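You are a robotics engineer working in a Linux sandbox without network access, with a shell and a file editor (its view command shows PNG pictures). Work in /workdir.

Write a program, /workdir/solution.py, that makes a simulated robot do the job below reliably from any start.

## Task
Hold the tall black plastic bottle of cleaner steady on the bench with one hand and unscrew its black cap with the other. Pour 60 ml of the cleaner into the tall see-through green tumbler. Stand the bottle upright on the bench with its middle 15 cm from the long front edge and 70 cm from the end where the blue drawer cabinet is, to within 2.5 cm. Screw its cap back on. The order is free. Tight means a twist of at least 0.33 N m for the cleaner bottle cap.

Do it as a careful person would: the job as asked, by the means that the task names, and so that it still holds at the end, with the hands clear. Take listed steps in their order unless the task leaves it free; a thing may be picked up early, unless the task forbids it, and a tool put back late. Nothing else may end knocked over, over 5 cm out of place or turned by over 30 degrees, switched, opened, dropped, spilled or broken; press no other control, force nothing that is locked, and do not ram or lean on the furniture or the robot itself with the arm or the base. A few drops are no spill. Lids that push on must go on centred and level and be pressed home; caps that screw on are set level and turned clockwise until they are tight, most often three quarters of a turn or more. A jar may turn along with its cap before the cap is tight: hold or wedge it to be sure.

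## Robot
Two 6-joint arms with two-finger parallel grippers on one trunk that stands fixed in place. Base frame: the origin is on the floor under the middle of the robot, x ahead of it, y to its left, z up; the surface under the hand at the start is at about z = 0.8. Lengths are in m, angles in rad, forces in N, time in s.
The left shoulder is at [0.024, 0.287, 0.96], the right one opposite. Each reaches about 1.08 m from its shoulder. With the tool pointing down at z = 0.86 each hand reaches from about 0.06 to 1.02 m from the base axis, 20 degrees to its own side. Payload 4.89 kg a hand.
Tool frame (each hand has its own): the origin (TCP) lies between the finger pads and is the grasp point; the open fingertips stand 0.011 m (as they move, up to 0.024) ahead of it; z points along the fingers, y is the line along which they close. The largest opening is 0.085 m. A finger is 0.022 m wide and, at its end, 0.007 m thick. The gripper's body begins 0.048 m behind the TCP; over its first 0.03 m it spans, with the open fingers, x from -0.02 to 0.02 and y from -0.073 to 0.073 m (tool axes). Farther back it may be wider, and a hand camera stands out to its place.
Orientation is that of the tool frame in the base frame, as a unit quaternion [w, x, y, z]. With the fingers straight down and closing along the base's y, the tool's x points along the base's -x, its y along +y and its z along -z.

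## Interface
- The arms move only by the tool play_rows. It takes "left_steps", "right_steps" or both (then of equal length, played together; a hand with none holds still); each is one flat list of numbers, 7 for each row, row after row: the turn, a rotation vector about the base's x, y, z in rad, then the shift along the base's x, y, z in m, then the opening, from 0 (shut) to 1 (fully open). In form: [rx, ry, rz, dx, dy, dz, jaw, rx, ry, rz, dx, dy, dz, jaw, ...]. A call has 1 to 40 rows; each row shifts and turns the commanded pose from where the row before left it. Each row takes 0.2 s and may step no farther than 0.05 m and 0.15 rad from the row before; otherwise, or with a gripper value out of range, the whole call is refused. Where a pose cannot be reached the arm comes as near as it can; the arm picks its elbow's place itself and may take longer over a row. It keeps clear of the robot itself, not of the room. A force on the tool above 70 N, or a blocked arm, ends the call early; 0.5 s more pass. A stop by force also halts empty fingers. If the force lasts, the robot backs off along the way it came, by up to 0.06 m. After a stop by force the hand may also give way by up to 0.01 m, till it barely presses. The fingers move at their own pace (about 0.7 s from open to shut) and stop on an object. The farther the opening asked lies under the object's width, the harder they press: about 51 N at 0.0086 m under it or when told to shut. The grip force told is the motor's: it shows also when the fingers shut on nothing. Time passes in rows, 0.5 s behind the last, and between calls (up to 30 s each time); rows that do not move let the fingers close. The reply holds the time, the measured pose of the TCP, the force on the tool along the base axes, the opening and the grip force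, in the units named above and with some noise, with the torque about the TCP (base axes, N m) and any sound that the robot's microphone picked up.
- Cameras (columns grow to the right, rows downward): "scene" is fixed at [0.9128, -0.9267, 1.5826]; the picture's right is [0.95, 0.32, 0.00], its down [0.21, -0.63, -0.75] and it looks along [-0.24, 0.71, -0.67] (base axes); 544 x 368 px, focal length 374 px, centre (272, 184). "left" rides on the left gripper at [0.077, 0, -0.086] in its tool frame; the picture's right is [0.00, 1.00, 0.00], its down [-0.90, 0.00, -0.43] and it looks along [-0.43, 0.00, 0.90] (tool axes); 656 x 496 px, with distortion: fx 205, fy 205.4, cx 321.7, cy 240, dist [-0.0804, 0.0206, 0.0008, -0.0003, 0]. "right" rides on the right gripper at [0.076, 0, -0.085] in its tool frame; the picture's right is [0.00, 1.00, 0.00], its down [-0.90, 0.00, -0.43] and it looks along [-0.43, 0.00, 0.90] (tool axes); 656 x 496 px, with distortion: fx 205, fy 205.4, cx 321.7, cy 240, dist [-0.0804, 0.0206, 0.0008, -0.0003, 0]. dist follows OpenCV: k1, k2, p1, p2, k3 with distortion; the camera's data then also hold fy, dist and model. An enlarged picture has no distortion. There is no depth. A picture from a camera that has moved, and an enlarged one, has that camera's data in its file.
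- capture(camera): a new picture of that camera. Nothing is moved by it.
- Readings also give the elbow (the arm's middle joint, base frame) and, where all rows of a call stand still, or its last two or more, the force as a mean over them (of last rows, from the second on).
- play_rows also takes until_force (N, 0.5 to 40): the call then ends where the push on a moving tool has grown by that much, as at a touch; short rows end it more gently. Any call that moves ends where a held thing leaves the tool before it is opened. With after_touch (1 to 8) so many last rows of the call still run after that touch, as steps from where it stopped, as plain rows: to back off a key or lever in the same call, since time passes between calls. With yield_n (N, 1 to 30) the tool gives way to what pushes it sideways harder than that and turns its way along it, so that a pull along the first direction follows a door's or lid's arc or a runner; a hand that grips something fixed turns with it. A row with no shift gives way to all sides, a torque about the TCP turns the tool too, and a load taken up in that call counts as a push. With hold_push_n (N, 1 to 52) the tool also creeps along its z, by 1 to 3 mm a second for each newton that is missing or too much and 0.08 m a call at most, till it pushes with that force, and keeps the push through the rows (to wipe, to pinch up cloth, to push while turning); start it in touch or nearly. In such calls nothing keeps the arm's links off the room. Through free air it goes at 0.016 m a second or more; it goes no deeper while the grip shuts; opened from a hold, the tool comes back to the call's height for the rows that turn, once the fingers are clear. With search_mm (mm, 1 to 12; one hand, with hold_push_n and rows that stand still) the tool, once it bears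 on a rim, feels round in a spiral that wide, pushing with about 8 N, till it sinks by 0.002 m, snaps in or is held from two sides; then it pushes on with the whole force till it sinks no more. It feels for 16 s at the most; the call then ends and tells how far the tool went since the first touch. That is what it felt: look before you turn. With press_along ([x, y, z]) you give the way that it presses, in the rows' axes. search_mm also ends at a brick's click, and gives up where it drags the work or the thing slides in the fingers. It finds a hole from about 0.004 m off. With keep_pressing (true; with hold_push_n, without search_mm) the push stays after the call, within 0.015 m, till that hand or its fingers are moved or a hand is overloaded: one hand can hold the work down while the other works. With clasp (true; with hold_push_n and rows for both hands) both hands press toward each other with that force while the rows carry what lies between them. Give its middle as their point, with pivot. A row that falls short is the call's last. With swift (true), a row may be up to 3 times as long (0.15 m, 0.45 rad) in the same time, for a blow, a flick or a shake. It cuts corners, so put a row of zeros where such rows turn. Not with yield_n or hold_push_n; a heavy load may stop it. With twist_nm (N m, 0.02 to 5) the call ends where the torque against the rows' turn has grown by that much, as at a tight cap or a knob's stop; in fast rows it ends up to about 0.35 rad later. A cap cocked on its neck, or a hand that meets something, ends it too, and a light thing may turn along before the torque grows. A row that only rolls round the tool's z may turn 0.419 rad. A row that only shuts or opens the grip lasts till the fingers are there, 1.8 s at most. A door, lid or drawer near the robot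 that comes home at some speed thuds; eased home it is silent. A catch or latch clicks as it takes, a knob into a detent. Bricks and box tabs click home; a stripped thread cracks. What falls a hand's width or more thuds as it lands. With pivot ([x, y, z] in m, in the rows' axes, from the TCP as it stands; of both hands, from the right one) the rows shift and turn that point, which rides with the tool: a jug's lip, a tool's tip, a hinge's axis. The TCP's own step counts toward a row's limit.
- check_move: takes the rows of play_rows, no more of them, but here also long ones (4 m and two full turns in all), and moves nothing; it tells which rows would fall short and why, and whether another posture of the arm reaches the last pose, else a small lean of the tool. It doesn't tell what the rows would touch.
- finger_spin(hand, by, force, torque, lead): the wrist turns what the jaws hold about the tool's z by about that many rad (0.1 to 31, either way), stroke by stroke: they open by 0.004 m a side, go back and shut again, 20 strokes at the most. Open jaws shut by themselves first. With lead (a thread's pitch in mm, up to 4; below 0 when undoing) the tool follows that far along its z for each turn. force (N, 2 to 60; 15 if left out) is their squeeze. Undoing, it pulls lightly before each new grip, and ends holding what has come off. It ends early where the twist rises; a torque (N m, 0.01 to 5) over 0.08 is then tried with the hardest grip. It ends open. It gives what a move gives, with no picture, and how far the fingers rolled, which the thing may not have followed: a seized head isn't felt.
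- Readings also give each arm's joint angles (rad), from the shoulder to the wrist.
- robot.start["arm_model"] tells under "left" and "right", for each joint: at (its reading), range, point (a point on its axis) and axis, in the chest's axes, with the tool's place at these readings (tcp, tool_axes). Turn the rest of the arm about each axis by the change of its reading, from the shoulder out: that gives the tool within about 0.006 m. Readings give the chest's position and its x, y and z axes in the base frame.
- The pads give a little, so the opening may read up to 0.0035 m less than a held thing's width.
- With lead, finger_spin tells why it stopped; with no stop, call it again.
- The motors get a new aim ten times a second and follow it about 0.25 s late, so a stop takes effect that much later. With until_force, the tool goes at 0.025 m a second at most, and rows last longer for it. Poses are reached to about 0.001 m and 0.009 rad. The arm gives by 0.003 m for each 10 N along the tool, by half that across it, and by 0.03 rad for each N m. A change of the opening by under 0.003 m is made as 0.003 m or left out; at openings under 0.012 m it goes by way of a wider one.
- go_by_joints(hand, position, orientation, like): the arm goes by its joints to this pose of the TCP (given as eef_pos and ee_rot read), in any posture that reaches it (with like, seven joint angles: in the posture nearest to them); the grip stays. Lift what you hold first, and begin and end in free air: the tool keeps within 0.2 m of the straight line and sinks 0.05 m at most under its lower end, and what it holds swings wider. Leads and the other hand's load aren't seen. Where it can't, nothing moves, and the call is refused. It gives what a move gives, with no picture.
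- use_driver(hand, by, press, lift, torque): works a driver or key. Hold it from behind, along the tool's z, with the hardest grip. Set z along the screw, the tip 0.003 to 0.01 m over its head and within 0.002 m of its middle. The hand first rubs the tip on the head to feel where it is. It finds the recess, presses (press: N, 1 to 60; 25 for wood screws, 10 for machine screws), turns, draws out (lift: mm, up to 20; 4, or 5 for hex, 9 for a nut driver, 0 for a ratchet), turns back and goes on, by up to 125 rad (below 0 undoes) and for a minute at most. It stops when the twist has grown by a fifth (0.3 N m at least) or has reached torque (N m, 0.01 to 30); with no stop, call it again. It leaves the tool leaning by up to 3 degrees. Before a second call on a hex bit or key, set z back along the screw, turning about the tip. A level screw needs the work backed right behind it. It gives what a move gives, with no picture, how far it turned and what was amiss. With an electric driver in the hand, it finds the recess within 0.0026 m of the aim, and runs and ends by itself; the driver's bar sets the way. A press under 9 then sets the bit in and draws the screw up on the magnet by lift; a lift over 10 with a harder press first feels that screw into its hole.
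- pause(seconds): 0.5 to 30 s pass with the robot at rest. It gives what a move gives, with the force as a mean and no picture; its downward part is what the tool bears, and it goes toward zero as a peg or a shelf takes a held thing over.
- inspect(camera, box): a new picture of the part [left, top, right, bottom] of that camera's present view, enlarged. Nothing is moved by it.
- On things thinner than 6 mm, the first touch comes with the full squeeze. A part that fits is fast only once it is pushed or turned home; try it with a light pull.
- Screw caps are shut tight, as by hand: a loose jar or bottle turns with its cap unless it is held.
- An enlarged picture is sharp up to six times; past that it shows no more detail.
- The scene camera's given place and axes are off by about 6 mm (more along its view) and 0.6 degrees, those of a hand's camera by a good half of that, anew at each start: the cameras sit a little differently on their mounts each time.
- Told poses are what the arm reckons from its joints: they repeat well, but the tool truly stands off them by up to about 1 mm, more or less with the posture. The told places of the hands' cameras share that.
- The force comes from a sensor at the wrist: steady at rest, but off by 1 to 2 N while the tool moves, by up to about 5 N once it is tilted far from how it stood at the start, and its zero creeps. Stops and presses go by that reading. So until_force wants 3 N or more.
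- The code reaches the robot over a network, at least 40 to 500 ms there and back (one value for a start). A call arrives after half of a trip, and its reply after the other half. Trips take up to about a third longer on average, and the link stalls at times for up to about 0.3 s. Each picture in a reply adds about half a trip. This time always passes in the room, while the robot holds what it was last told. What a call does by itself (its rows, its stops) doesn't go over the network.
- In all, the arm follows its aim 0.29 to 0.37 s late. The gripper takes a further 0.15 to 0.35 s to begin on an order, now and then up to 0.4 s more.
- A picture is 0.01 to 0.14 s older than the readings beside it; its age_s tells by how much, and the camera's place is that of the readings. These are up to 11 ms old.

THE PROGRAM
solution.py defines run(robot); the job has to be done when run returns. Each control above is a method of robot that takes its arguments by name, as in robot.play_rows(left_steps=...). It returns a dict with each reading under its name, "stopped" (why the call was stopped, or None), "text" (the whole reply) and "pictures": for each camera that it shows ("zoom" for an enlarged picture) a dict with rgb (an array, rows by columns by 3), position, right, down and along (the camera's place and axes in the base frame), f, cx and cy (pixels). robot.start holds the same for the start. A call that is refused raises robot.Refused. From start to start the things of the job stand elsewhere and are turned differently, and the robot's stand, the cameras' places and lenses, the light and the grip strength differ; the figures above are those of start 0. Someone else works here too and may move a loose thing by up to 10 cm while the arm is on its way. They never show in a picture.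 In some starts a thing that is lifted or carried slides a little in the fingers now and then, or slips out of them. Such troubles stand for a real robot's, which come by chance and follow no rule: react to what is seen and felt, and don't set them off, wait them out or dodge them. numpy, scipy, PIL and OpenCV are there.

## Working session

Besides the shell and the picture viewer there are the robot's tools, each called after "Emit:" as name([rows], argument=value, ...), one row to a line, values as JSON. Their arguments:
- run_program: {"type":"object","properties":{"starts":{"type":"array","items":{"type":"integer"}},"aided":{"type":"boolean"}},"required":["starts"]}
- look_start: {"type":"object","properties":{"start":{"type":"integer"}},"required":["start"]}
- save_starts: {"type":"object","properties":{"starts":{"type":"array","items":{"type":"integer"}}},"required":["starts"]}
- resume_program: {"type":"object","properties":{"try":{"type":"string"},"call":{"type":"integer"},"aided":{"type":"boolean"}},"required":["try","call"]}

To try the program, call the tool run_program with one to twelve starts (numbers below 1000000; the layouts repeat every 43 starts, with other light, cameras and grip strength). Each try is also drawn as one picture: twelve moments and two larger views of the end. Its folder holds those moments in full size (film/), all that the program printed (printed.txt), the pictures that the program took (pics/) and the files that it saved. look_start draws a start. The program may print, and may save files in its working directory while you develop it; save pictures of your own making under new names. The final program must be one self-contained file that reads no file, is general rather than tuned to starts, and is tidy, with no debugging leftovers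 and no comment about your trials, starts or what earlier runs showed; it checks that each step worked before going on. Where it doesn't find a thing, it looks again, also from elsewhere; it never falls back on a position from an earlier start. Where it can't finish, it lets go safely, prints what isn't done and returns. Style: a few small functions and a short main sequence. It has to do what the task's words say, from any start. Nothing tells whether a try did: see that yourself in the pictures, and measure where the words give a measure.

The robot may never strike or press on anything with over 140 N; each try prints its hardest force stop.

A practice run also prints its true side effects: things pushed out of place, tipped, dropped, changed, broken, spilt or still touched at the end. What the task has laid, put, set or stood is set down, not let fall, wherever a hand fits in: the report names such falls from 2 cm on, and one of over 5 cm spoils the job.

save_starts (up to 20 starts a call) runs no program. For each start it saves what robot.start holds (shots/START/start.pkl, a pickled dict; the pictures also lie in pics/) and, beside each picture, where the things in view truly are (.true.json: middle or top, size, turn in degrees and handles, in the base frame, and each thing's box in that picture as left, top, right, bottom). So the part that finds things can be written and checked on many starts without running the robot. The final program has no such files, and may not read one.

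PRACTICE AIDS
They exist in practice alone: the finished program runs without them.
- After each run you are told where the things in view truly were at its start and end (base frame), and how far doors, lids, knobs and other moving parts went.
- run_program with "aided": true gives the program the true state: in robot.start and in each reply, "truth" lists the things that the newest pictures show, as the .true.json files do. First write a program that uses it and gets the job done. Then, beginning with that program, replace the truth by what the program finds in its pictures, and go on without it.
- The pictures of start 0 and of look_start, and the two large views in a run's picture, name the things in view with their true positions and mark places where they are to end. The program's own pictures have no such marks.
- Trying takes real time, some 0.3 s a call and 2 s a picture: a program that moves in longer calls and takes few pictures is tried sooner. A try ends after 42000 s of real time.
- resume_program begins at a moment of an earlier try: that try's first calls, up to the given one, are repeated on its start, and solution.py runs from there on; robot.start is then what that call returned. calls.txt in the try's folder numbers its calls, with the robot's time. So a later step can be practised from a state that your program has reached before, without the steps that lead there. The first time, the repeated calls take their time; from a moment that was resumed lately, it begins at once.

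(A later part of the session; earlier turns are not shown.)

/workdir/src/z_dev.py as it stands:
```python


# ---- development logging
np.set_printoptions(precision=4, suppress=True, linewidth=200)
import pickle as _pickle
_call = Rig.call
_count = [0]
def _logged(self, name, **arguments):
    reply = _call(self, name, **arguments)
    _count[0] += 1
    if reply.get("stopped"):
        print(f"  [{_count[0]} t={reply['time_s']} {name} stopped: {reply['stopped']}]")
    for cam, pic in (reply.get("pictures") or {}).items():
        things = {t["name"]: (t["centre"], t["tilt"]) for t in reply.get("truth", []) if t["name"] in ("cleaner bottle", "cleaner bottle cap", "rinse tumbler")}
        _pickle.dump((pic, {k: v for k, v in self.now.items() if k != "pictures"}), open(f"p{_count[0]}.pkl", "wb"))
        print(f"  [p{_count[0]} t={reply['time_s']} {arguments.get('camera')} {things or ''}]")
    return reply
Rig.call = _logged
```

```bash
cd /workdir && ls && cat build.sh && cat src/a_head.py src/b_vision.py
```

```text
build.sh
e1.py
e2.py
e3.py
e4.py
e5.py
e6.py
kin.py
lib0.py
mont.py
pics
pk.py
reach.py
runs
shots
sol.py
solution.py
src
start0
t1.py
tab.py
v
vis.py
cd /workdir; cat src/[a-f]_*.py > sol.py; if [ "$1" = final ]; then cp sol.py solution.py; else cat sol.py src/z_dev.py > solution.py; fi; python3 -c "import solution"
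import cv2
import numpy as np
from scipy.ndimage import gaussian_filter, map_coordinates
from scipy.optimize import brentq, minimize
from scipy.spatial.transform import Rotation

UP = np.array([0.0, 0.0, 1.0])
BENCH_Z = 0.80

# Shapes as (radius, height over the foot), in m.
BODY = [(0.034, 0.0), (0.034, 0.130), (0.0245, 0.146), (0.013, 0.153)]
NECK = [(0.013, 0.153), (0.013, 0.165)]
CAP = [(0.016, 0.1545), (0.016, 0.1675)]
RIM_RADIUS, RIM_HEIGHT = 0.0239, 0.0915
TUMBLER_INSIDE = [(0.0165, 0.004), (0.0232, 0.092)]
WALL = 0.001
EMPTY_GRAMS = 35

AMOUNT = 60.0
FROM_FRONT, FROM_END = 0.15, 0.70
TIGHT, PITCH = 0.45, 3

ROW_TIME, FULL_OPENING = 0.2, 0.085
CAP_GRIP, BODY_GRIP, HOLD_DEPTH = 0.177, 0.075, -0.002
HOLD_YAW, POUR_YAW = -1.0, -0.8
CAP_YAW = HOLD_YAW + np.pi / 2
MOUTH = np.array([NECK[1][1] - BODY_GRIP, 0, -HOLD_DEPTH])
WEIR, BRISK_HEAD, LIP_BACK = 3.2e5, 0.0062, 0.005


class Failure(Exception):
    """A step that could not be done."""


class Stopped(Failure):
    """A move through free air that was ended early."""


# ---------------------------------------------------------------- pictures

def project(pic, points):
    """Pixels (..., 2) of base-frame points; what the lens cannot see gets NaN."""
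    rel = np.asarray(points) - pic["position"]
    depth = rel @ pic["along"]
    depth = np.where(depth > 0.01, depth, np.nan)
    x, y = rel @ pic["right"] / depth, rel @ pic["down"] / depth
    k1, k2, p1, p2, k3 = pic.get("dist", np.zeros(5))
    r2 = x * x + y * y
    gain = np.where(r2 < 6, 1 + r2 * (k1 + r2 * (k2 + r2 * k3)), np.nan)
    u = x * gain + 2 * p1 * x * y + p2 * (r2 + 2 * x * x)
    v = y * gain + 2 * p2 * x * y + p1 * (r2 + 2 * y * y)
    return np.stack([pic["cx"] + pic["f"] * u, pic["cy"] + pic.get("fy", pic["f"]) * v], -1)


def sample(image, pixels):
    """Values of a one-channel image at pixels (..., 2); NaN outside it."""
    pixels = np.nan_to_num(pixels, nan=-9.0)
    return map_coordinates(image, [pixels[..., 1], pixels[..., 0]], order=1, cval=np.nan)


def logs(pic, blur):
    """The smoothed red, green and blue planes on a log scale, where light and colour cast only add."""
    return np.log(gaussian_filter(pic["rgb"].astype(np.float32), (blur, blur, 0)) + 8).transpose(2, 0, 1)


def plane(centre, half, step):
    """A level square grid of points round centre; rows go along x, columns along y."""
    ticks = np.arange(-half, half + step / 2, step)
    x, y = np.meshgrid(ticks, ticks, indexing="ij")
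    return np.asarray(centre) + np.stack([x, y, 0 * x], -1)


def circle(radius, count=48):
    angle = np.arange(count) * 2 * np.pi / count
    return radius * np.stack([np.cos(angle), np.sin(angle), 0 * angle], -1)


def climb(score, start, steps):
    """The local maximum of score near start, and its value."""
    start = np.asarray(start, float)
    simplex = np.vstack([start, start + np.diag(steps)])
    best = minimize(lambda x: -score(x), start, method="Nelder-Mead",
                    options=dict(initial_simplex=simplex, xatol=5e-5, fatol=1e-3, maxfev=150))
    return best.x, -best.fun


# ---------------------------------------------------------------- the bench

def wood_map(pic, grid):
    """1 where the grid shows orange wood, 0 where it shows something else, NaN out of view."""
    red, _, blue = logs(pic, 1.0)
    warmth = sample(red - blue, project(pic, grid))
    seen = np.isfinite(warmth)
    scaled = np.clip(warmth[seen] * 150, 0, 255).astype(np.uint8)
    split = cv2.threshold(scaled, 0, 1, cv2.THRESH_OTSU)[0] / 150
    return np.where(seen, warmth > split, np.nan)


def wood_starts(wood, grid, run=12):
    """In each column, the first point where a run of other things gives way to a run of wood."""
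    sums = np.lib.stride_tricks.sliding_window_view(wood, run, axis=0).mean(-1)
    rise = np.nan_to_num(sums[run:] - sums[:-run])
    points = []
    for column in np.flatnonzero(rise.max(0) > 0.9):
        first = np.argmax(rise[:, column] > 0.9)
        row = first + np.argmax(rise[first:first + run, column]) + run
        points.append((grid[row, column, :2] + grid[row - 1, column, :2]) / 2)
    return np.reshape(points, (-1, 2))


def straight_edge(points, inward, least):
    """The line that most points lie on as (normal, offset), with the normal near inward; or None."""
    if len(points) < least:
        return None
    angles = np.arctan2(inward[1], inward[0]) + np.linspace(-0.4, 0.4, 161)
    normals = np.stack([np.cos(angles), np.sin(angles)], -1)
    away = normals @ points.T
    near = np.abs(away - np.median(away, 1, keepdims=True)) < 0.004
    on = points[near[near.sum(1).argmax()]]
    if len(on) < max(least, 0.5 * len(points)):
        return None
    normal = np.linalg.svd(on - on.mean(0), full_matrices=False)[2][1]
    normal *= np.sign(normal @ inward)
    return normal, normal @ on.mean(0)


def front_edge(pic):
    grid = plane([0.45, pic["position"][1], BENCH_Z], 0.3, 0.002)
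    return straight_edge(wood_starts(wood_map(pic, grid), grid), [1, 0], 80)


def end_edge(pic, front):
    """The bench's right-hand end, where the drawer cabinet is, taken along the bare front planks."""
    grid = plane([0.5, pic["position"][1], BENCH_Z], 0.4, 0.002)
    points = wood_starts(wood_map(pic, grid).T, grid.transpose(1, 0, 2))
    behind = points @ front[0] - front[1]
    points = points[(behind > 0.01) & (behind < 0.2)]
    inward = np.array([-front[0][1], front[0][0]])
    edge = straight_edge(points, inward, 35)
    return edge and (inward, np.median(points @ inward))


# ---------------------------------------------------------------- the bottle

def outline(pic, profile, foot, turn=np.eye(3)):
    """Points round the outline of a convex turned shape, relative to its foot, and their outward pixel normals."""
    points = np.vstack([circle(radius) + height * UP for radius, height in profile]) @ turn.T
    pixels = project(pic, foot + points)
    if not np.isfinite(pixels).all():
        return np.zeros((0, 3)), np.zeros((0, 2))
    hull = cv2.convexHull(pixels.astype(np.float32), returnPoints=False)[:, 0]
    hull = np.append(hull, hull[0])
    length = np.append(0, np.cumsum(np.linalg.norm(np.diff(pixels[hull], axis=0), axis=1)))
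    ticks = np.linspace(0, length[-1], 90, endpoint=False)
    points = np.stack([np.interp(ticks, length, points[hull, k]) for k in range(3)], -1)
    pixels = project(pic, foot + points)
    normals = (np.roll(pixels, -1, 0) - np.roll(pixels, 1, 0))[:, ::-1] * [1, -1]
    normals *= np.sign(np.sum(normals * (pixels - pixels.mean(0)))) / np.linalg.norm(normals, axis=1, keepdims=True)
    return points, normals


def darker_inside(pic, gray, points, normals, gap):
    """For each outline point, 0 to 1: how clearly the picture steps from dark within to light without."""
    pixels = project(pic, points)
    step = sample(gray, pixels + gap * normals) - sample(gray, pixels - gap * normals)
    return np.tanh(1.5 * np.maximum(np.nan_to_num(step), 0))


def fit_bottle(pic, guess, reach):
    """The foot of the capped bottle that stands within reach of guess, and how well its outline fits."""
    def score(feet, gray, gap):
        points = np.asarray(feet)[..., None, :] + shape[0]
        return darker_inside(pic, gray, points, shape[1], gap).sum(-1) / 90

    foot = np.array([guess[0], guess[1], BENCH_Z])
    scale = pic["f"] / np.linalg.norm(foot + 0.12 * UP - pic["position"])
    for half, step in ((reach, 0.006), (0.012, 0.002), (0.003, 0.0005)):
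        shape = outline(pic, BODY + CAP, foot)
        size = max(1.0, 0.6 * step * scale)
        feet = plane(foot, half, step).reshape(-1, 3)
        scores = score(feet, logs(pic, 0.7 * size).mean(0), 1.5 * size)
        foot = feet[scores.argmax()]
    return foot, scores.max()


def spot_bottle(pics):
    """Places where every picture shows the black of the bottle's upper body, best first."""
    grid = plane([0.62, 0, BENCH_Z + 0.115], 0.42, 0.006)
    votes = []
    for pic in pics:
        gray = logs(pic, 0.7).mean(0)
        dark = np.nan_to_num(np.clip(np.median(gray) - sample(gray, project(pic, grid)), -0.3, 1.2))
        votes.append(gaussian_filter(dark, 3) - 0.8 * gaussian_filter(dark, 10))
    return peaks(np.min(votes, 0) + np.mean(votes, 0), grid, 4, 10)


def peaks(scores, grid, count, apart):
    top = np.flatnonzero(scores == cv2.dilate(scores, np.ones((2 * apart + 1,) * 2, np.uint8)))
    return grid.reshape(-1, 3)[top[np.argsort(-scores.ravel()[top])[:count]]]
```

```bash
cd /workdir && cat src/c_vision2.py src/d_flow.py src/e_rig.py
```

```text
def fit_neck(pic, guess, turn):
    """The middle of the held bottle's mouth, near guess, and how well it fits; turn's z is the bottle's axis."""
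    def score(mouth, gray, gap):
        return darker_inside(pic, gray, np.asarray(mouth)[..., None, :] + points, normals, gap).sum(-1) / 90

    neck = [(radius, height - NECK[1][1]) for radius, height in NECK]
    points, normals = outline(pic, neck, guess, turn)
    scale = pic["f"] / ((guess - pic["position"]) @ pic["along"]) / 1000
    ticks = np.arange(-0.018, 0.0181, 0.0015)
    mouths = guess + np.stack(np.meshgrid(ticks, ticks, ticks), -1).reshape(-1, 3)
    coarse = score(mouths, logs(pic, 0.5 * scale).mean(0), 1.2 * scale)
    gray = logs(pic, 0.2 * scale).mean(0)
    return climb(lambda mouth: score(mouth, gray, 0.4 * scale), mouths[coarse.argmax()], [0.001] * 3)


# ---------------------------------------------------------------- the tumbler

def rim_score(pic, gray, centres, gap):
    """How clearly a thin pale level ring of the tumbler's size shows round each of the centres, up to 1."""
    pixels = project(pic, np.asarray(centres)[..., None, :] + circle(RIM_RADIUS))
    normals = (np.roll(pixels, -1, -2) - np.roll(pixels, 1, -2))[..., ::-1] * [1, -1]
    normals *= gap / np.linalg.norm(normals, axis=-1, keepdims=True)
    ridge = sample(gray, pixels) - np.maximum(sample(gray, pixels + normals), sample(gray, pixels - normals))
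    return np.tanh(4 * np.maximum(np.nan_to_num(ridge), -0.05)).mean(-1)


def pixels_per_mm(pic, point):
    return pic["f"] / max((point - pic["position"]) @ pic["along"], 0.05) / 1000


def spot_rims(pic, middle, reach, count):
    """The likeliest rims at the tumbler's height within reach of middle, best first."""
    middle = np.array([middle[0], middle[1], BENCH_Z + RIM_HEIGHT])
    scale = pixels_per_mm(pic, middle)
    gray = logs(pic, max(0.7, scale)).mean(0)
    grid = plane(middle, reach, 0.002)
    scores = np.array([rim_score(pic, gray, row, max(2.0, 3 * scale)) for row in grid])
    return peaks(scores, grid, count, 8)


def fit_rim(pic, guess):
    """The middle of the rim near guess, in three dimensions, and how clearly it shows."""
    scale = pixels_per_mm(pic, guess)
    sight = (guess - pic["position"]) / np.linalg.norm(guess - pic["position"])
    starts = guess + np.arange(-0.016, 0.0161, 0.002)[:, None, None, None] * sight + plane([0, 0, 0], 0.004, 0.001)
    starts = starts.reshape(-1, 3)
    gray = logs(pic, max(0.7, 0.45 * scale)).mean(0)
    gap = max(2.0, 1.6 * scale)
    start = starts[rim_score(pic, gray, starts, gap).argmax()]
    return climb(lambda centre: rim_score(pic, gray, centre, gap), start, [0.001] * 3)


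def greenness(pic, rim):
    """How much greener the tumbler's wall is than its colourless rim."""
    red, green, _ = logs(pic, 1.0)
    wall = rim + np.vstack([circle(0.01) - depth * UP for depth in (0.02, 0.03, 0.04)])
    tint = [np.nanmedian(sample(green - red, project(pic, p))) for p in (wall, rim + circle(RIM_RADIUS))]
    return tint[0] - tint[1]


def inner_radius(depth):
    (low, floor), (high, top) = TUMBLER_INSIDE
    return low + (high - low) * depth / (top - floor)


def millilitres(depth):
    low, high = inner_radius(0), inner_radius(depth)
    return 1e6 * np.pi * depth * (low * low + low * high + high * high) / 3


def far_wall(pic, rim, depths):
    """The colours (3, depths, angles) of the far inner wall, unrolled, at these heights over the floor."""
    away = rim - pic["position"]
    angle = np.arctan2(away[1], away[0]) + np.linspace(-1.0, 1.0, 60)
    points = inner_radius(depths)[:, None, None] * np.stack([np.cos(angle), np.sin(angle), 0 * angle], -1)
    points = points + rim + (depths + TUMBLER_INSIDE[0][1] - RIM_HEIGHT)[:, None, None] * UP
    pixels = project(pic, points)
    return np.array([sample(colour, pixels) for colour in logs(pic, 1.5)])


def level_scores(empty, now):
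    depths = np.arange(-0.006, 0.084, 0.0002)
    change = far_wall(*now, depths) - far_wall(*empty, depths)
    change -= np.nanmedian(change[:, depths > 0.064], axis=(1, 2), keepdims=True)
    size = np.linalg.norm(gaussian_filter(np.nan_to_num(change), (0, 1, 1)), axis=0)
    changed = np.tanh(size / 0.06).mean(1)
    below = np.convolve(changed, np.ones(15) / 15, "valid")
    return depths[15:-14] - 0.0001, below[:-15] - below[15:], change


def read_level(empty, now):
    depths, scores, _ = level_scores(empty, now)
    return (millilitres(max(depths[scores.argmax()], 0)) if scores.max() > 0.2 else 0.0), scores.max()


# ---------------------------------------------------------------- how the bottle pours

def held_volume(tilt, head):
    """The millilitres in the bottle at this tilt when the surface stands head above the lip."""
    height = np.linspace(0.002, NECK[1][1], 82)
    radius = np.interp(height, *np.transpose(BODY + NECK[1:])[::-1]) - WALL
    reach = (np.asarray(head)[..., None] + (height[-1] - height) * np.cos(tilt)) / np.sin(tilt) - radius[-1]
    part = np.clip(reach / radius, -1, 1)
    area = radius ** 2 * (np.arccos(-part) + part * np.sqrt(1 - part ** 2))
    return 1e6 * area.mean(-1) * (height[-1] - height[0])


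def tilt_for(volume, head):
    """The tilt at which that many millilitres stand head above the lip."""
    volume = np.clip(volume, held_volume(2.0, head) + 1, held_volume(0.5, head) - 1)
    return brentq(lambda tilt: held_volume(tilt, head) - volume, 0.5, 2.0)


def outflow(volume, tilts):
    """The millilitres that run over the lip, as over a round weir, while the bottle takes one tilt a row."""
    heads, step = np.linspace(0, 0.02, 21), 0.04
    times = np.arange(0, ROW_TIME * (len(tilts) - 1), step)
    left = volume
    for tilt in np.interp(times, ROW_TIME * np.arange(len(tilts)), tilts):
        left -= step * WEIR * np.interp(left, held_volume(tilt, heads), heads) ** 2
    return volume - left


def dip(rest, tilt, hold):
    """The tilts of a dip from rest to tilt and back, held there for so many rows."""
    there = np.linspace(rest, tilt, int(np.ceil(abs(tilt - rest) / 0.14)) + 1)
    return np.concatenate([there, [tilt] * hold, there[-2::-1]])


def plan_dip(volume, rest, wanted):
    """A dip that pours the wanted millilitres briskly enough not to run down the neck."""
    brisk = tilt_for(volume - wanted / 2, BRISK_HEAD)
    hold = next((n for n in range(24) if outflow(volume, dip(rest, brisk, n)) >= wanted), 24)
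    tilt = brentq(lambda tilt: outflow(volume, dip(rest, tilt, hold)) - wanted, rest + 0.001, brisk + 0.1, xtol=1e-4)
    return dip(rest, tilt, hold)


def lip_height(tilt):
    """How far over the rim the lip has to be for the bottle's shoulder to clear it."""
    height = np.linspace(0, NECK[1][1], 166)
    out = np.interp(height, *np.transpose(BODY + NECK[1:])[::-1]) - NECK[1][0]
    down = NECK[1][1] - height
    back = down * np.sin(tilt) - out * np.cos(tilt)
    drop = down * np.cos(tilt) + out * np.sin(tilt)
    over_rim = drop[back < RIM_RADIUS - LIP_BACK + 0.003].max() + 0.005
    return max(over_rim, drop.max() + 0.045 - RIM_HEIGHT)


# ---------------------------------------------------------------- the robot

def turned(axis, angle):
    return Rotation.from_rotvec(angle * np.asarray(axis, float)).as_matrix()


def from_above(yaw):
    """Tool axes that point down; at yaw 0 the camera is on the robot's side."""
    return turned(UP, yaw) @ np.diag([-1.0, 1.0, -1.0])


def from_side(yaw, pitch=0.0, tilt=0.0):
    """Tool axes that point toward yaw, camera on top; tilt tips a held bottle to the left."""
    level = np.array([[0.0, 0.0, 1.0], [0.0, -1.0, 0.0], [1.0, 0.0, 0.0]])
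    return turned(UP, yaw) @ turned([0, 1, 0], pitch) @ level @ turned(UP, -tilt)


class Rig:
    """The robot with its latest readings."""

    def __init__(self, robot):
        self.robot, self.now = robot, robot.start
        self.jaw = {hand: min(1.0, self.width(hand) / FULL_OPENING) for hand in ("left", "right")}
        self.lenses = {hand: (robot.start["pictures"][hand], *self.pose(hand)) for hand in self.jaw}

    def call(self, name, **arguments):
        reply = getattr(self.robot, name)(**arguments)
        self.now = {**self.now, **reply}
        return reply

    def pose(self, hand):
        turn = Rotation.from_quat(np.roll(self.now[hand + "_ee_rot"], -1))
        return np.array(self.now[hand + "_eef_pos"]), turn.as_matrix()

    def width(self, hand):
        return self.now[hand + "_width"]

    def play(self, hand, poses, **options):
        """Go through (position, axes) poses, one a row, from the first on. Returns why it stopped, or None."""
        rows = [[*Rotation.from_matrix(b[1] @ a[1].T).as_rotvec(), *(b[0] - a[0]), self.jaw[hand]]
                for a, b in zip(poses, poses[1:])]
        for first in range(0, len(rows), 40):
            steps = np.ravel(rows[first:first + 40]).tolist()
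            stopped = self.call("play_rows", **{hand + "_steps": steps}, **options)["stopped"]
            if stopped:
                return stopped
        return None

    def line(self, hand, position=None, axes=None, step=0.04, swing=0.12):
        """The poses of a straight way from where the hand is."""
        here, now = self.pose(hand)
        shift = np.zeros(3) if position is None else position - here
        turn = np.zeros(3) if axes is None else Rotation.from_matrix(axes @ now.T).as_rotvec()
        count = int(max(np.linalg.norm(shift) / step, np.linalg.norm(turn) / swing)) + 1
        return [(here + part * shift, turned(turn, part) @ now) for part in np.linspace(0, 1, count + 1)]

    def move(self, hand, position=None, axes=None, step=0.04, swing=0.12):
        """Go straight through free air, and arrive."""
        stopped = self.play(hand, self.line(hand, position, axes, step, swing))
        if stopped:
            raise Stopped(f"the {hand} hand was stopped: {stopped}")
        if position is not None and np.linalg.norm(self.pose(hand)[0] - position) > 0.01:
            raise Failure(f"the {hand} hand does not reach {np.round(position, 2)}")

    def shift(self, hand, by, step=0.02):
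        self.move(hand, self.pose(hand)[0] + by, step=step)

    def feel(self, hand, position, force):
        """Go slowly toward position; true if something was touched on the way."""
        return bool(self.play(hand, self.line(hand, position, step=0.003), until_force=force))

    def grip(self, hand, opening):
        self.jaw[hand] = min(1.0, opening / FULL_OPENING)
        self.play(hand, [self.pose(hand)] * 2)
        return self.width(hand)

    def load(self, hand, count=10):
        """The downward force on the hand. The sensor's error changes with each move, so average over several."""
        forces = []
        for k in range(count):
            self.shift(hand, 0.004 * (-1) ** k * UP)
            forces.append(-self.now[hand + "_ft_force"][2])
        return np.mean(forces)

    def look(self, camera, points=None):
        """A whole picture, or one enlarged to just hold these points."""
        if points is not None:
            pic, then, axes_then = self.lenses[camera]
            here, axes = self.pose(camera)
            pixels = project(pic, (points - here) @ axes @ axes_then.T + then)
            size = np.array(pic["rgb"].shape[1::-1])
            if np.isfinite(pixels).all():
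                low, high = np.clip(pixels.min(0), 0, size), np.clip(pixels.max(0), 0, size)
                half = size * max(((high - low) / size).max(), 1 / 6) / 2
                middle = np.clip((low + high) / 2, half, size - half)
                box = [int(edge) for edge in (*(middle - half), *(middle + half))]
                return self.call("inspect", camera=camera, box=box)["pictures"]["zoom"]
        return self.call("capture", camera=camera)["pictures"][camera]


def around(centre, radius, below=0.0, above=0.0):
    """Points on an upright drum round centre."""
    return np.vstack([centre + circle(radius, 12) + height * UP for height in (-below, above)])
```

```bash
cd /workdir && cat src/f_steps.py src/z_dev.py; cat pk.py mont.py tab.py
```

```text
# ---------------------------------------------------------------- the steps

def find_goal(rig):
    """Measure the bench's front edge and cabinet end from above its corner; returns the bottle's place."""
    rough = [front_edge(rig.robot.start["pictures"][hand]) for hand in ("left", "right")]
    x = np.mean([edge[1] for edge in rough if edge] or [0.35]) + 0.14
    y = -0.6
    for _ in range(5):
        rig.move("right", np.array([x, y, 1.12]), from_above(0))
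        pic = rig.look("right")
        front = front_edge(pic)
        end = front and end_edge(pic, front)
        print("EDGES", front, end)
        if not end:
            x, y = x + (0 if front else 0.04), max(y - 0.12, -0.95)
            continue
        corner = np.linalg.solve([front[0], end[0]], [front[1], end[1]])
        if abs(y - corner[1] - 0.1) < 0.07:
            break
        x, y = corner + [0.14, 0.1]
    else:
        raise Failure("the bench's corner was not found")
    rig.move("right", np.array([x, y + 0.55, 1.12]) * [1, 0, 1] + [0, min(y + 0.55, -0.25), 0])
    middle = front_edge(rig.look("right"))
    print("MIDDLE", middle)
    front = middle or front
    foot = np.linalg.solve([front[0], end[0]], [front[1] + FROM_FRONT, end[0] @ corner + FROM_END])
    return np.append(foot, BENCH_Z)


def turn_left_hand_sideways(rig):
    axes = from_side(-0.4, 0.35)
    rig.call("go_by_joints", hand="left", position=[0.62, 0.32, 1.15], like=[-0.2, 0, 0, 2.0, 0.3, -1.1, 0],
             orientation=np.roll(Rotation.from_matrix(axes).as_quat(), 1).tolist())


def search_tumbler(rig, middle, reach):
    """The middle of the tumbler's rim, if the left camera shows it within reach of middle."""
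    pic = rig.look("left", around(middle, reach))
    for spot in spot_rims(pic, middle, reach, 4):
        close = rig.look("left", around(spot, 0.045, 0.07))
        rim, score = fit_rim(close, spot_rims(close, spot, 0.012, 1)[0])
        print("RIM", spot, rim, score, greenness(close, rim))
        if score > 0.45 and greenness(close, rim) > 0.03:
            return rim
    return None


def find_tumbler(rig):
    for y, yaw in ((0.32, -0.4), (0.2, -0.1), (0.25, -0.8)):
        rig.move("left", np.array([0.62, y, 1.15]), from_side(yaw, 0.35))
        middle = rig.pose("left")[0] + 0.36 * from_side(yaw)[:, 2]
        rim = search_tumbler(rig, np.append(middle[:2], BENCH_Z + RIM_HEIGHT), 0.24)
        if rim is not None:
            rig.move("left", np.array([0.6, 0.42, 1.1]), from_side(-0.2))
            return rim
    raise Failure("the tumbler was not found")


def see_bottle(rig, guess, reach):
    """The bottle's foot as the right camera shows it, or None."""
    foot, score = fit_bottle(rig.look("right"), guess, reach)
    print("BOTTLE", foot, score)
    return foot if score > 0.4 else None


def find_bottle(rig):
    for y in (-0.2, -0.05, -0.35):
        rig.move("right", np.array([0.52, y, 1.17]), from_above(0))
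        pic = rig.look("right")
        spots = spot_bottle([pic, rig.robot.start["pictures"]["left"]])
        foot, score = max((fit_bottle(pic, spot, 0.03) for spot in spots), key=lambda fit: fit[1])
        print("FOUND", foot, score)
        if score > 0.45:
            return foot
    raise Failure("the bottle was not found")


def centre_over_bottle(rig, foot):
    """Look down on the bottle from two sides, which also gives the camera's own error in tool axes."""
    for _ in range(4):
        seen = []
        for yaw in (CAP_YAW - 2.4, CAP_YAW):
            rig.move("right", foot + 0.25 * UP, from_above(yaw), swing=0.14)
            seen.append(see_bottle(rig, foot, 0.13))
        if any(place is None for place in seen):
            foot = find_bottle(rig)
            continue
        both = from_above(CAP_YAW - 2.4) - from_above(CAP_YAW)
        error = np.append(np.linalg.solve(both[:2, :2], (seen[0] - seen[1])[:2]), 0)
        aimed, foot = foot, seen[1]
        print("ERROR", error)
        if np.linalg.norm(error) < 0.012 and np.linalg.norm(foot - aimed) < 0.025:
            return foot - from_above(CAP_YAW) @ error, error
    raise Failure("the bottle does not stand still")


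def take_by_cap(rig, foot):
    """Close the right hand on the standing bottle's cap. Returns the empty hand's load."""
    for _ in range(4):
        rig.grip("right", 0.065)
        foot, error = centre_over_bottle(rig, foot)
        tare = rig.load("right")
        rig.move("right", foot + 0.205 * UP, step=0.02)
        for height in (CAP_GRIP, None):
            seen = see_bottle(rig, foot, 0.12)
            if seen is None or np.linalg.norm(seen - from_above(CAP_YAW) @ error - foot) > 0.006:
                break
            if height and rig.feel("right", foot + height * UP, 4):
                break
        else:
            if abs(rig.grip("right", 0) - 2 * CAP[0][0]) < 0.004:
                return tare
        rig.grip("right", 0.065)
        rig.move("right", np.append(rig.pose("right")[0][:2], BENCH_Z + 0.25))
    raise Failure("the bottle could not be taken")


def bring_bottle(rig, goal):
    """Carry the shut bottle by its cap to the goal, where both hands reach it. Returns its millilitres."""
    tare = take_by_cap(rig, find_bottle(rig))
    rig.shift("right", 0.012 * UP, step=0.006)
    weight = rig.load("right") - tare
    rig.move("right", goal + (CAP_GRIP + 0.012) * UP, from_above(CAP_YAW), step=0.015)
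    print("SET", rig.feel("right", goal + (CAP_GRIP - 0.008) * UP, 3), rig.pose("right")[0], weight)
    return weight / 9.81 * 1000 - EMPTY_GRAMS


def hold_bottle(rig, goal):
    """Pass the standing bottle from the right hand to the left, which takes its body from the side."""
    axes = from_side(HOLD_YAW)
    grip = goal + BODY_GRIP * UP + HOLD_DEPTH * axes[:, 2]
    rig.move("left", grip + 0.12 * UP - 0.12 * axes[:, 2] + [0.05, 0.05, 0], axes)
    rig.move("left", grip - 0.09 * axes[:, 2], axes, step=0.03)
    tare = rig.load("left")
    if rig.feel("left", grip, 6):
        raise Failure("the left hand met something beside the bottle")
    rig.grip("right", 0.048)
    if abs(rig.grip("left", 0) - 0.065) > 0.005:
        raise Failure("the left hand does not hold the bottle")
    return tare


def see_mouth(rig):
    """Where the left camera shows the middle of the held bottle's mouth, in tool axes."""
    here, axes = rig.pose("left")
    guess = here + axes @ MOUTH
    mouth, score = fit_neck(rig.look("left", around(guess, 0.035, 0.035, 0.035)), guess, axes[:, [1, 2, 0]])
    print("MOUTH", (mouth - here) @ axes, score)
    return (mouth - here) @ axes


def roll_back(rig):
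    """Undo the right wrist's roll, the way that its joint allows."""
    joints = rig.now["right_joint angles"]
    angle = joints[0] - CAP_YAW - joints[6]
    here, axes = rig.pose("right")
    rig.play("right", [(here, axes @ turned(UP, part * angle)) for part in np.linspace(0, 1, 16)])


def unscrew(rig, goal):
    """Take the cap off and keep it aside. Returns the place of the right hand on the shut cap."""
    seat = goal + CAP_GRIP * UP
    rig.move("right", seat, from_above(CAP_YAW))
    for _ in range(3):
        reply = rig.call("finger_spin", hand="right", by=-12, force=30, torque=1.5, lead=-PITCH)
        print("SPIN", reply["stopped"], rig.pose("right")[0], rig.width("right"), rig.width("left"))
        if abs(rig.width("right") - 2 * CAP[0][0]) < 0.004:
            break
    else:
        raise Failure("the cap does not come off")
    rig.jaw["right"] = 0.0
    rig.move("right", seat + 0.03 * UP, step=0.008)
    roll_back(rig)
    rig.move("right", seat + [0, -0.18, 0.03], from_above(CAP_YAW), step=0.02)
    return seat


def pour_pose(rim, mouth, tilt, lift=0.0):
    """The left hand's pose that has the bottle's lip just over the tumbler at this tilt."""
    axes = from_side(POUR_YAW, tilt=tilt)
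    lip = rim + LIP_BACK * from_side(POUR_YAW)[:, 1] + (lip_height(tilt) + lift) * UP
    return lip - axes @ (mouth - [0, NECK[1][0], 0]), axes


def gauge(rig, rim):
    """An enlarged picture of the tumbler under the lip, with its rim as it shows there."""
    pic = rig.look("left", around(rim, 0.032, 0.09, 0.01))
    rim, score = fit_rim(pic, spot_rims(pic, rim, 0.014, 1)[0])
    print("GAUGE", rim, score)
    return pic, rim


def pour(rig, rim, volume, tare):
    rig.shift("left", 0.015 * UP, step=0.005)
    print("LEFTLOAD", rig.load("left") - tare)
    rig.move("left", np.append(rig.pose("left")[0][:2], 1.0), step=0.015)
    rig.move("left", np.append(rim[:2] + [-0.3, 0], 1.0), from_side(POUR_YAW), step=0.02)
    rim = search_tumbler(rig, rim, 0.13)
    rest = tilt_for(volume, 0) - 0.12
    mouth = see_mouth(rig)
    rig.move("left", *pour_pose(rim, mouth, 0.6, 0.06), step=0.02, swing=0.05)
    rig.move("left", *pour_pose(rim, mouth, rest, 0.025), step=0.01, swing=0.04)
    mouth = see_mouth(rig)
    rim = gauge(rig, rim)[1]
    rig.move("left", *pour_pose(rim, mouth, rest), step=0.008)
    empty = gauge(rig, rim)
    rim, poured = empty[1], 0.0
    volume += 25
    for _ in range(9):
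        missing = AMOUNT - poured
        if missing < 2.5:
            break
        tilts = plan_dip(volume, rest, 8 if poured < 3 else missing if missing < 15 else min(0.6 * missing, 25))
        rig.play("left", [pour_pose(rim, mouth, tilt) for tilt in tilts])
        rig.call("pause", seconds=1.5)
        level, score = read_level(empty, gauge(rig, rim))
        gain = level - poured
        print("DIP", round(volume), np.degrees(tilts.max()), len(tilts), "expected", outflow(volume, tilts), "gain", gain, "level", level, score)
        if gain > 1.5:
            volume = brentq(lambda v: outflow(v, tilts) - gain, volume - 150, volume + 150, xtol=0.2) - gain
        else:
            volume -= 30
        poured = max(level, poured)
    see_mouth(rig)
    rig.move("left", *pour_pose(rim, mouth, rest - 0.15, 0.02), step=0.01)
    rig.move("left", *pour_pose(rim, mouth, 0.6, 0.06), step=0.015, swing=0.06)
    rig.move("left", np.append(rim[:2] + [-0.3, 0], 1.0), from_side(POUR_YAW), step=0.02, swing=0.05)


def stand_bottle(rig, goal):
    axes = from_side(HOLD_YAW)
    grip = goal + BODY_GRIP * UP + HOLD_DEPTH * axes[:, 2]
    rig.move("left", np.append(grip[:2], 1.0), axes, step=0.02)
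    rig.move("left", grip + 0.025 * UP, step=0.015)
    print("STAND", rig.feel("left", grip - 0.01 * UP, 3), rig.pose("left")[0])
    see_mouth(rig)


def screw_on(rig, seat):
    rig.move("right", seat + 0.03 * UP, from_above(CAP_YAW), step=0.02)
    rig.move("right", seat + 0.014 * UP, step=0.008)
    print(rig.play("right", [rig.pose("right")] * 7, hold_push_n=6, search_mm=6), rig.pose("right")[0] - seat)
    reply = rig.call("finger_spin", hand="right", by=12, force=30, torque=TIGHT, lead=PITCH)
    print("SPIN", reply["stopped"], reply.get("fingers rolled"), rig.pose("right")[0] - seat, rig.width("left"))
    rig.grip("right", 0.06)
    rig.shift("right", 0.1 * UP)
    rig.grip("left", FULL_OPENING)
    rig.shift("left", -0.09 * rig.pose("left")[1][:, 2])


def run(robot):
    rig = Rig(robot)
    try:
        goal = find_goal(rig)
        print("GOAL", goal)
        turn_left_hand_sideways(rig)
        rim = find_tumbler(rig)
        volume = bring_bottle(rig, goal)
        tare = hold_bottle(rig, goal)
        seat = unscrew(rig, goal)
        see_mouth(rig)
        pour(rig, rim, volume, tare)
        stand_bottle(rig, goal)
        screw_on(rig, seat)
    except (Failure, robot.Refused) as trouble:
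        print("Not done:", trouble)


# ---- development logging
np.set_printoptions(precision=4, suppress=True, linewidth=200)
import pickle as _pickle
_call = Rig.call
_count = [0]
def _logged(self, name, **arguments):
    reply = _call(self, name, **arguments)
    _count[0] += 1
    if reply.get("stopped"):
        print(f"  [{_count[0]} t={reply['time_s']} {name} stopped: {reply['stopped']}]")
    for cam, pic in (reply.get("pictures") or {}).items():
        things = {t["name"]: (t["centre"], t["tilt"]) for t in reply.get("truth", []) if t["name"] in ("cleaner bottle", "cleaner bottle cap", "rinse tumbler")}
        _pickle.dump((pic, {k: v for k, v in self.now.items() if k != "pictures"}), open(f"p{_count[0]}.pkl", "wb"))
        print(f"  [p{_count[0]} t={reply['time_s']} {arguments.get('camera')} {things or ''}]")
    return reply
Rig.call = _logged
import pickle,sys,cv2,numpy as np
from mont import mont
def load(d,n): return pickle.load(open(f'{d}/{n}.pkl','rb'))
if __name__=='__main__':
    d=sys.argv[4];ims=[]
    for n in sys.argv[5:]:
        im=np.ascontiguousarray(load(d,n)[0]['rgb'][:,:,::-1]);cv2.putText(im,n,(3,22),0,0.8,(0,255,255),2);ims.append(im)
    mont(ims,sys.argv[1],int(sys.argv[2]),float(sys.argv[3]))
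def rectify(p,c,top=0.91,bot=0.79,hw=0.04,res=0.0002):
    """view on the vertical plane through the axis c facing the camera"""
    d=np.array([c[0],c[1],0])-[p['position'][0],p['position'][1],0];d/=np.linalg.norm(d);r=np.array([d[1],-d[0],0])
    U,Z=np.meshgrid(np.arange(-hw,hw,res),np.arange(top,bot,-res))
    X=np.array([c[0],c[1],0])+U[...,None]*r+Z[...,None]*np.array([0,0,1.])
    from lib0 import project
    uv=project(p,X.reshape(-1,3)).reshape(U.shape+(2,)).astype(np.float32)
    return cv2.remap(p['rgb'],uv[...,0],uv[...,1],cv2.INTER_LINEAR)
import sys,cv2,numpy as np
def mont(files,out,cols=3,scale=1.0,label=True):
    ims=[]
    for f in files:
        im=cv2.imread(f) if isinstance(f,str) else f
        im=cv2.resize(im,None,fx=scale,fy=scale,interpolation=cv2.INTER_CUBIC if scale>1 else cv2.INTER_AREA)
        if label and isinstance(f,str): cv2.putText(im,f[-32:],(3,12),0,0.4,(0,255,255),1)
        ims.append(im)
    h=max(i.shape[0] for i in ims);w=max(i.shape[1] for i in ims)
    rows=(len(ims)+cols-1)//cols
    M=np.zeros((rows*h,cols*w,3),np.uint8)
    for k,i in enumerate(ims): M[k//cols*h:k//cols*h+i.shape[0],k%cols*w:k%cols*w+i.shape[1]]=i
    cv2.imwrite(out,M)
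if __name__=='__main__':
    mont(sys.argv[4:],sys.argv[1],int(sys.argv[2]),float(sys.argv[3]))
import json,glob,pickle,os,numpy as np
def truth(s):
    T={}
    for f in glob.glob(f'shots/{s}/pics/*.true.json'):
        for t in json.load(open(f))['things']: T.setdefault(t['name'],t)
    return T
if __name__=='__main__':
  names={}
  for s in sorted(int(x) for x in os.listdir('shots')):
    T=truth(s); st=pickle.load(open(f'shots/{s}/start.pkl','rb'))
    for n in T: names[n]=names.get(n,0)+1
    b=T.get('cleaner bottle',{});t=T.get('rinse tumbler',{});f=T.get('front bench strip',{})
    print(s,b.get('centre'),b.get('size'),b.get('yaw'),'|',t.get('centre'),t.get('size'),'|',f.get('top'),f.get('yaw'),f.get('size'),'|',st['pictures']['scene']['position'].round(2), round(st['pictures']['scene']['f']),st['left_eef_pos'][2],st['chest position'])
  print(names)
```

```bash
cd /workdir && sh build.sh
```

```text
(no output)
```

Emit:
run_program(starts=[0,1,2], aided=true)

```text
start 0: the program crashed; ended at 3 s after 2 calls; force stops 0; side effects: none; picture: runs/012_start0/film.png
truly, at the start (base frame, m): cleaner bottle middle [0.579, -0.015, 0.882], turned -36.0 degrees; rinse tumbler middle [0.947, 0.118, 0.846], turned -90.0 degrees; front bench strip top [0.53, -0.05, 0.8], turned -90.0 degrees; cleaner bottle cap middle [0.579, -0.015, 0.962], turned -36.0 degrees; airbrush handle middle [0.757, 0.024, 0.806], turned -6.0 degrees; air valve middle [0.786, 0.069, 0.806], turned 51.0 degrees; needle case middle [0.834, 0.144, 0.808], turned 69.0 degrees; airbrush body middle [0.806, 0.003, 0.808], turned 101.0 degrees; needle guide middle [0.829, 0.061, 0.803], turned -174.0 degrees
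truly, at the end (base frame, m): cleaner bottle middle [0.579, -0.015, 0.882], turned -36.0 degrees; rinse tumbler middle [0.947, 0.118, 0.846], turned -90.0 degrees; front bench strip top [0.53, -0.05, 0.8], turned -90.0 degrees; cleaner bottle cap middle [0.579, -0.015, 0.962], turned -36.0 degrees; blank toy head middle [0.78, -0.685, 0.914], turned -90.0 degrees; blank vinyl toy middle [0.78, -0.685, 0.855], turned -90.0 degrees; turntable plate middle [0.78, -0.686, 0.819], turned to 0.0 degrees (shut 0.0, open 360.0); painting turntable middle [0.78, -0.685, 0.807], turned -90.0 degrees; airbrush handle middle [0.757, 0.024, 0.806], turned -6.0 degrees; air valve middle [0.786, 0.069, 0.806], turned 51.0 degrees; needle case middle [0.834, 0.144, 0.808], turned 69.0 degrees; airbrush body middle [0.806, 0.003, 0.808], turned 101.0 degrees; needle guide middle [0.829, 0.061, 0.803], turned -174.0 degrees
truly, parts that move: turntable plate turns from 0 (shut) to 360 (open) degrees: 0 at the start, 0 to 0 on the way, 0 at the end
Traceback (most recent call last):
  File "solution.py", line 709, in run
    goal = find_goal(rig)
  File "solution.py", line 464, in find_goal
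    pic = rig.look("right")
  File "solution.py", line 447, in look
    return self.call("capture", camera=camera)["pictures"][camera]
           ~~~~~~~~~^^^^^^^^^^^^^^^^^^^^^^^^^^
  File "solution.py", line 737, in _logged
    print(f"  [p{_count[0]} t={reply['time_s']} {arguments.get('camera')} {things or ''}]")
                               ~~~~~^^^^^^^^^^
KeyError: 'time_s'

start 1: the program crashed; ended at 4 s after 2 calls; force stops 0; side effects: none; picture: runs/012_start1/film.png
truly, at the start (base frame, m): cleaner bottle middle [0.499, 0.006, 0.882], turned -171.0 degrees; rinse tumbler middle [0.847, 0.118, 0.846], turned -90.0 degrees; front bench strip top [0.43, -0.05, 0.8], turned -90.0 degrees; spray trigger middle [0.725, 0.55, 0.897], slid to -0.0 (shut 0.0, open 0.003); cleaner bottle cap middle [0.499, 0.006, 0.962], turned -171.0 degrees; whole airbrush middle [0.715, 0.55, 0.877], turned -90.0 degrees; blue paint bottle cap middle [0.865, 0.295, 0.865], turned -90.0 degrees; green paint jar cap middle [0.847, 0.186, 0.872], turned -15.0 degrees; regulator knob middle [0.891, 0.5, 0.984], turned to 0.0 degrees (shut 0.0, open 280.0); needle case middle [0.734, 0.144, 0.808], turned 69.0 degrees; teal paint bottle cap middle [0.889, 0.161, 0.897], turned -90.0 degrees; blue paint bottle middle [0.865, 0.295, 0.834], turned -90.0 degrees; red paint bottle cap middle [0.895, 0.245, 0.865], turned -90.0 degrees; air hose middle [0.695, 0.547, 0.813]; green paint jar middle [0.847, 0.186, 0.837], turned -15.0 degrees; air valve middle [0.686, 0.069, 0.806], turned 51.0 degrees
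truly, at the end (base frame, m): cleaner bottle middle [0.499, 0.006, 0.882], turned -171.0 degrees; rinse tumbler middle [0.847, 0.118, 0.846], turned -90.0 degrees; front bench strip top [0.43, -0.05, 0.8], turned -90.0 degrees; blank toy head middle [0.68, -0.685, 0.914], turned -90.0 degrees; spray trigger middle [0.725, 0.55, 0.897], slid to -0.0 (shut 0.0, open 0.003); cleaner bottle cap middle [0.499, 0.006, 0.962], turned -171.0 degrees; whole airbrush middle [0.715, 0.55, 0.877], turned -90.0 degrees; blue paint bottle cap middle [0.865, 0.295, 0.865], turned -90.0 degrees; green paint jar cap middle [0.847, 0.186, 0.872], turned -15.0 degrees; regulator knob middle [0.891, 0.5, 0.984], turned to 0.0 degrees (shut 0.0, open 280.0); blank vinyl toy middle [0.68, -0.685, 0.855], turned -90.0 degrees; needle case middle [0.734, 0.144, 0.808], turned 69.0 degrees; teal paint bottle cap middle [0.889, 0.161, 0.897], turned -90.0 degrees; blue paint bottle middle [0.865, 0.295, 0.834], turned -90.0 degrees; red paint bottle cap middle [0.895, 0.245, 0.865], turned -90.0 degrees; turntable plate middle [0.68, -0.686, 0.819], turned to 0.0 degrees (shut 0.0, open 360.0)
truly, parts that move: spray trigger slides from 0 (shut) to 3 (open) mm: -0 at the start, -0 to -0 on the way, -0 at the end; regulator knob turns from 0 (shut) to 280 (open) degrees: 0 at the start, 0 to 0 on the way, 0 at the end; turntable plate turns from 0 (shut) to 360 (open) degrees: 0 at the start, 0 to 0 on the way, 0 at the end
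Traceback (most recent call last):
  File "solution.py", line 709, in run
    goal = find_goal(rig)
  File "solution.py", line 464, in find_goal
    pic = rig.look("right")
  File "solution.py", line 447, in look
    return self.call("capture", camera=camera)["pictures"][camera]
           ~~~~~~~~~^^^^^^^^^^^^^^^^^^^^^^^^^^
  File "solution.py", line 737, in _logged
    print(f"  [p{_count[0]} t={reply['time_s']} {arguments.get('camera')} {things or ''}]")
                               ~~~~~^^^^^^^^^^
KeyError: 'time_s'

start 2: the program crashed; ended at 3 s after 2 calls; force stops 0; side effects: none; picture: runs/012_start2/film.png
truly, at the start (base frame, m): cleaner bottle middle [0.499, -0.116, 0.882], turned 68.0 degrees; rinse tumbler middle [0.897, 0.018, 0.846], turned -90.0 degrees; front bench strip top [0.48, -0.15, 0.8], turned -90.0 degrees; cleaner bottle cap middle [0.499, -0.116, 0.962], turned 68.0 degrees; spout cap middle [0.868, -0.465, 0.931], turned -90.0 degrees; wooden clay tool middle [0.774, -0.299, 0.805], turned -94.0 degrees; sculpting spatula middle [0.789, -0.328, 0.802], turned -84.0 degrees; steel pick middle [0.781, -0.317, 0.803], turned -85.0 degrees; pliers handle middle [0.804, -0.348, 0.806], turned to -0.0 degrees (shut 0.0, open 28.0); pliers middle [0.797, -0.364, 0.805], turned -73.0 degrees; big cleaning brush middle [0.739, -0.23, 0.804], turned -4.0 degrees; wash bottle middle [0.905, -0.465, 0.885], turned -90.0 degrees; blue paintbrush middle [0.789, -0.236, 0.803], turned -58.0 degrees; small plastic cup middle [0.767, -0.152, 0.816], turned -90.0 degrees
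truly, at the end (base frame, m): cleaner bottle middle [0.499, -0.116, 0.882], turned 68.0 degrees; rinse tumbler middle [0.897, 0.018, 0.846], turned -90.0 degrees; front bench strip top [0.48, -0.15, 0.8], turned -90.0 degrees; cleaner bottle cap middle [0.499, -0.116, 0.962], turned 68.0 degrees; blank toy head middle [0.73, -0.785, 0.914], turned -90.0 degrees; blank vinyl toy middle [0.73, -0.785, 0.855], turned -90.0 degrees; turntable plate middle [0.73, -0.786, 0.819], turned to 0.0 degrees (shut 0.0, open 360.0); painting turntable middle [0.73, -0.785, 0.807], turned -90.0 degrees
truly, parts that move: pliers handle turns from 0 (shut) to 28 (open) degrees: -0 at the start, -0 to -0 on the way, -0 at the end; turntable plate turns from 0 (shut) to 360 (open) degrees: 0 at the start, 0 to 0 on the way, 0 at the end
Traceback (most recent call last):
  File "solution.py", line 709, in run
    goal = find_goal(rig)
  File "solution.py", line 464, in find_goal
    pic = rig.look("right")
  File "solution.py", line 447, in look
    return self.call("capture", camera=camera)["pictures"][camera]
           ~~~~~~~~~^^^^^^^^^^^^^^^^^^^^^^^^^^
  File "solution.py", line 737, in _logged
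    print(f"  [p{_count[0]} t={reply['time_s']} {arguments.get('camera')} {things or ''}]")
                               ~~~~~^^^^^^^^^^
KeyError: 'time_s'
```

```bash
cd /workdir && sed -i "s/t={reply\['time_s'\]}/t={self.now.get('time_s')}/g" src/z_dev.py && sh build.sh
```

```text
(no output)
```

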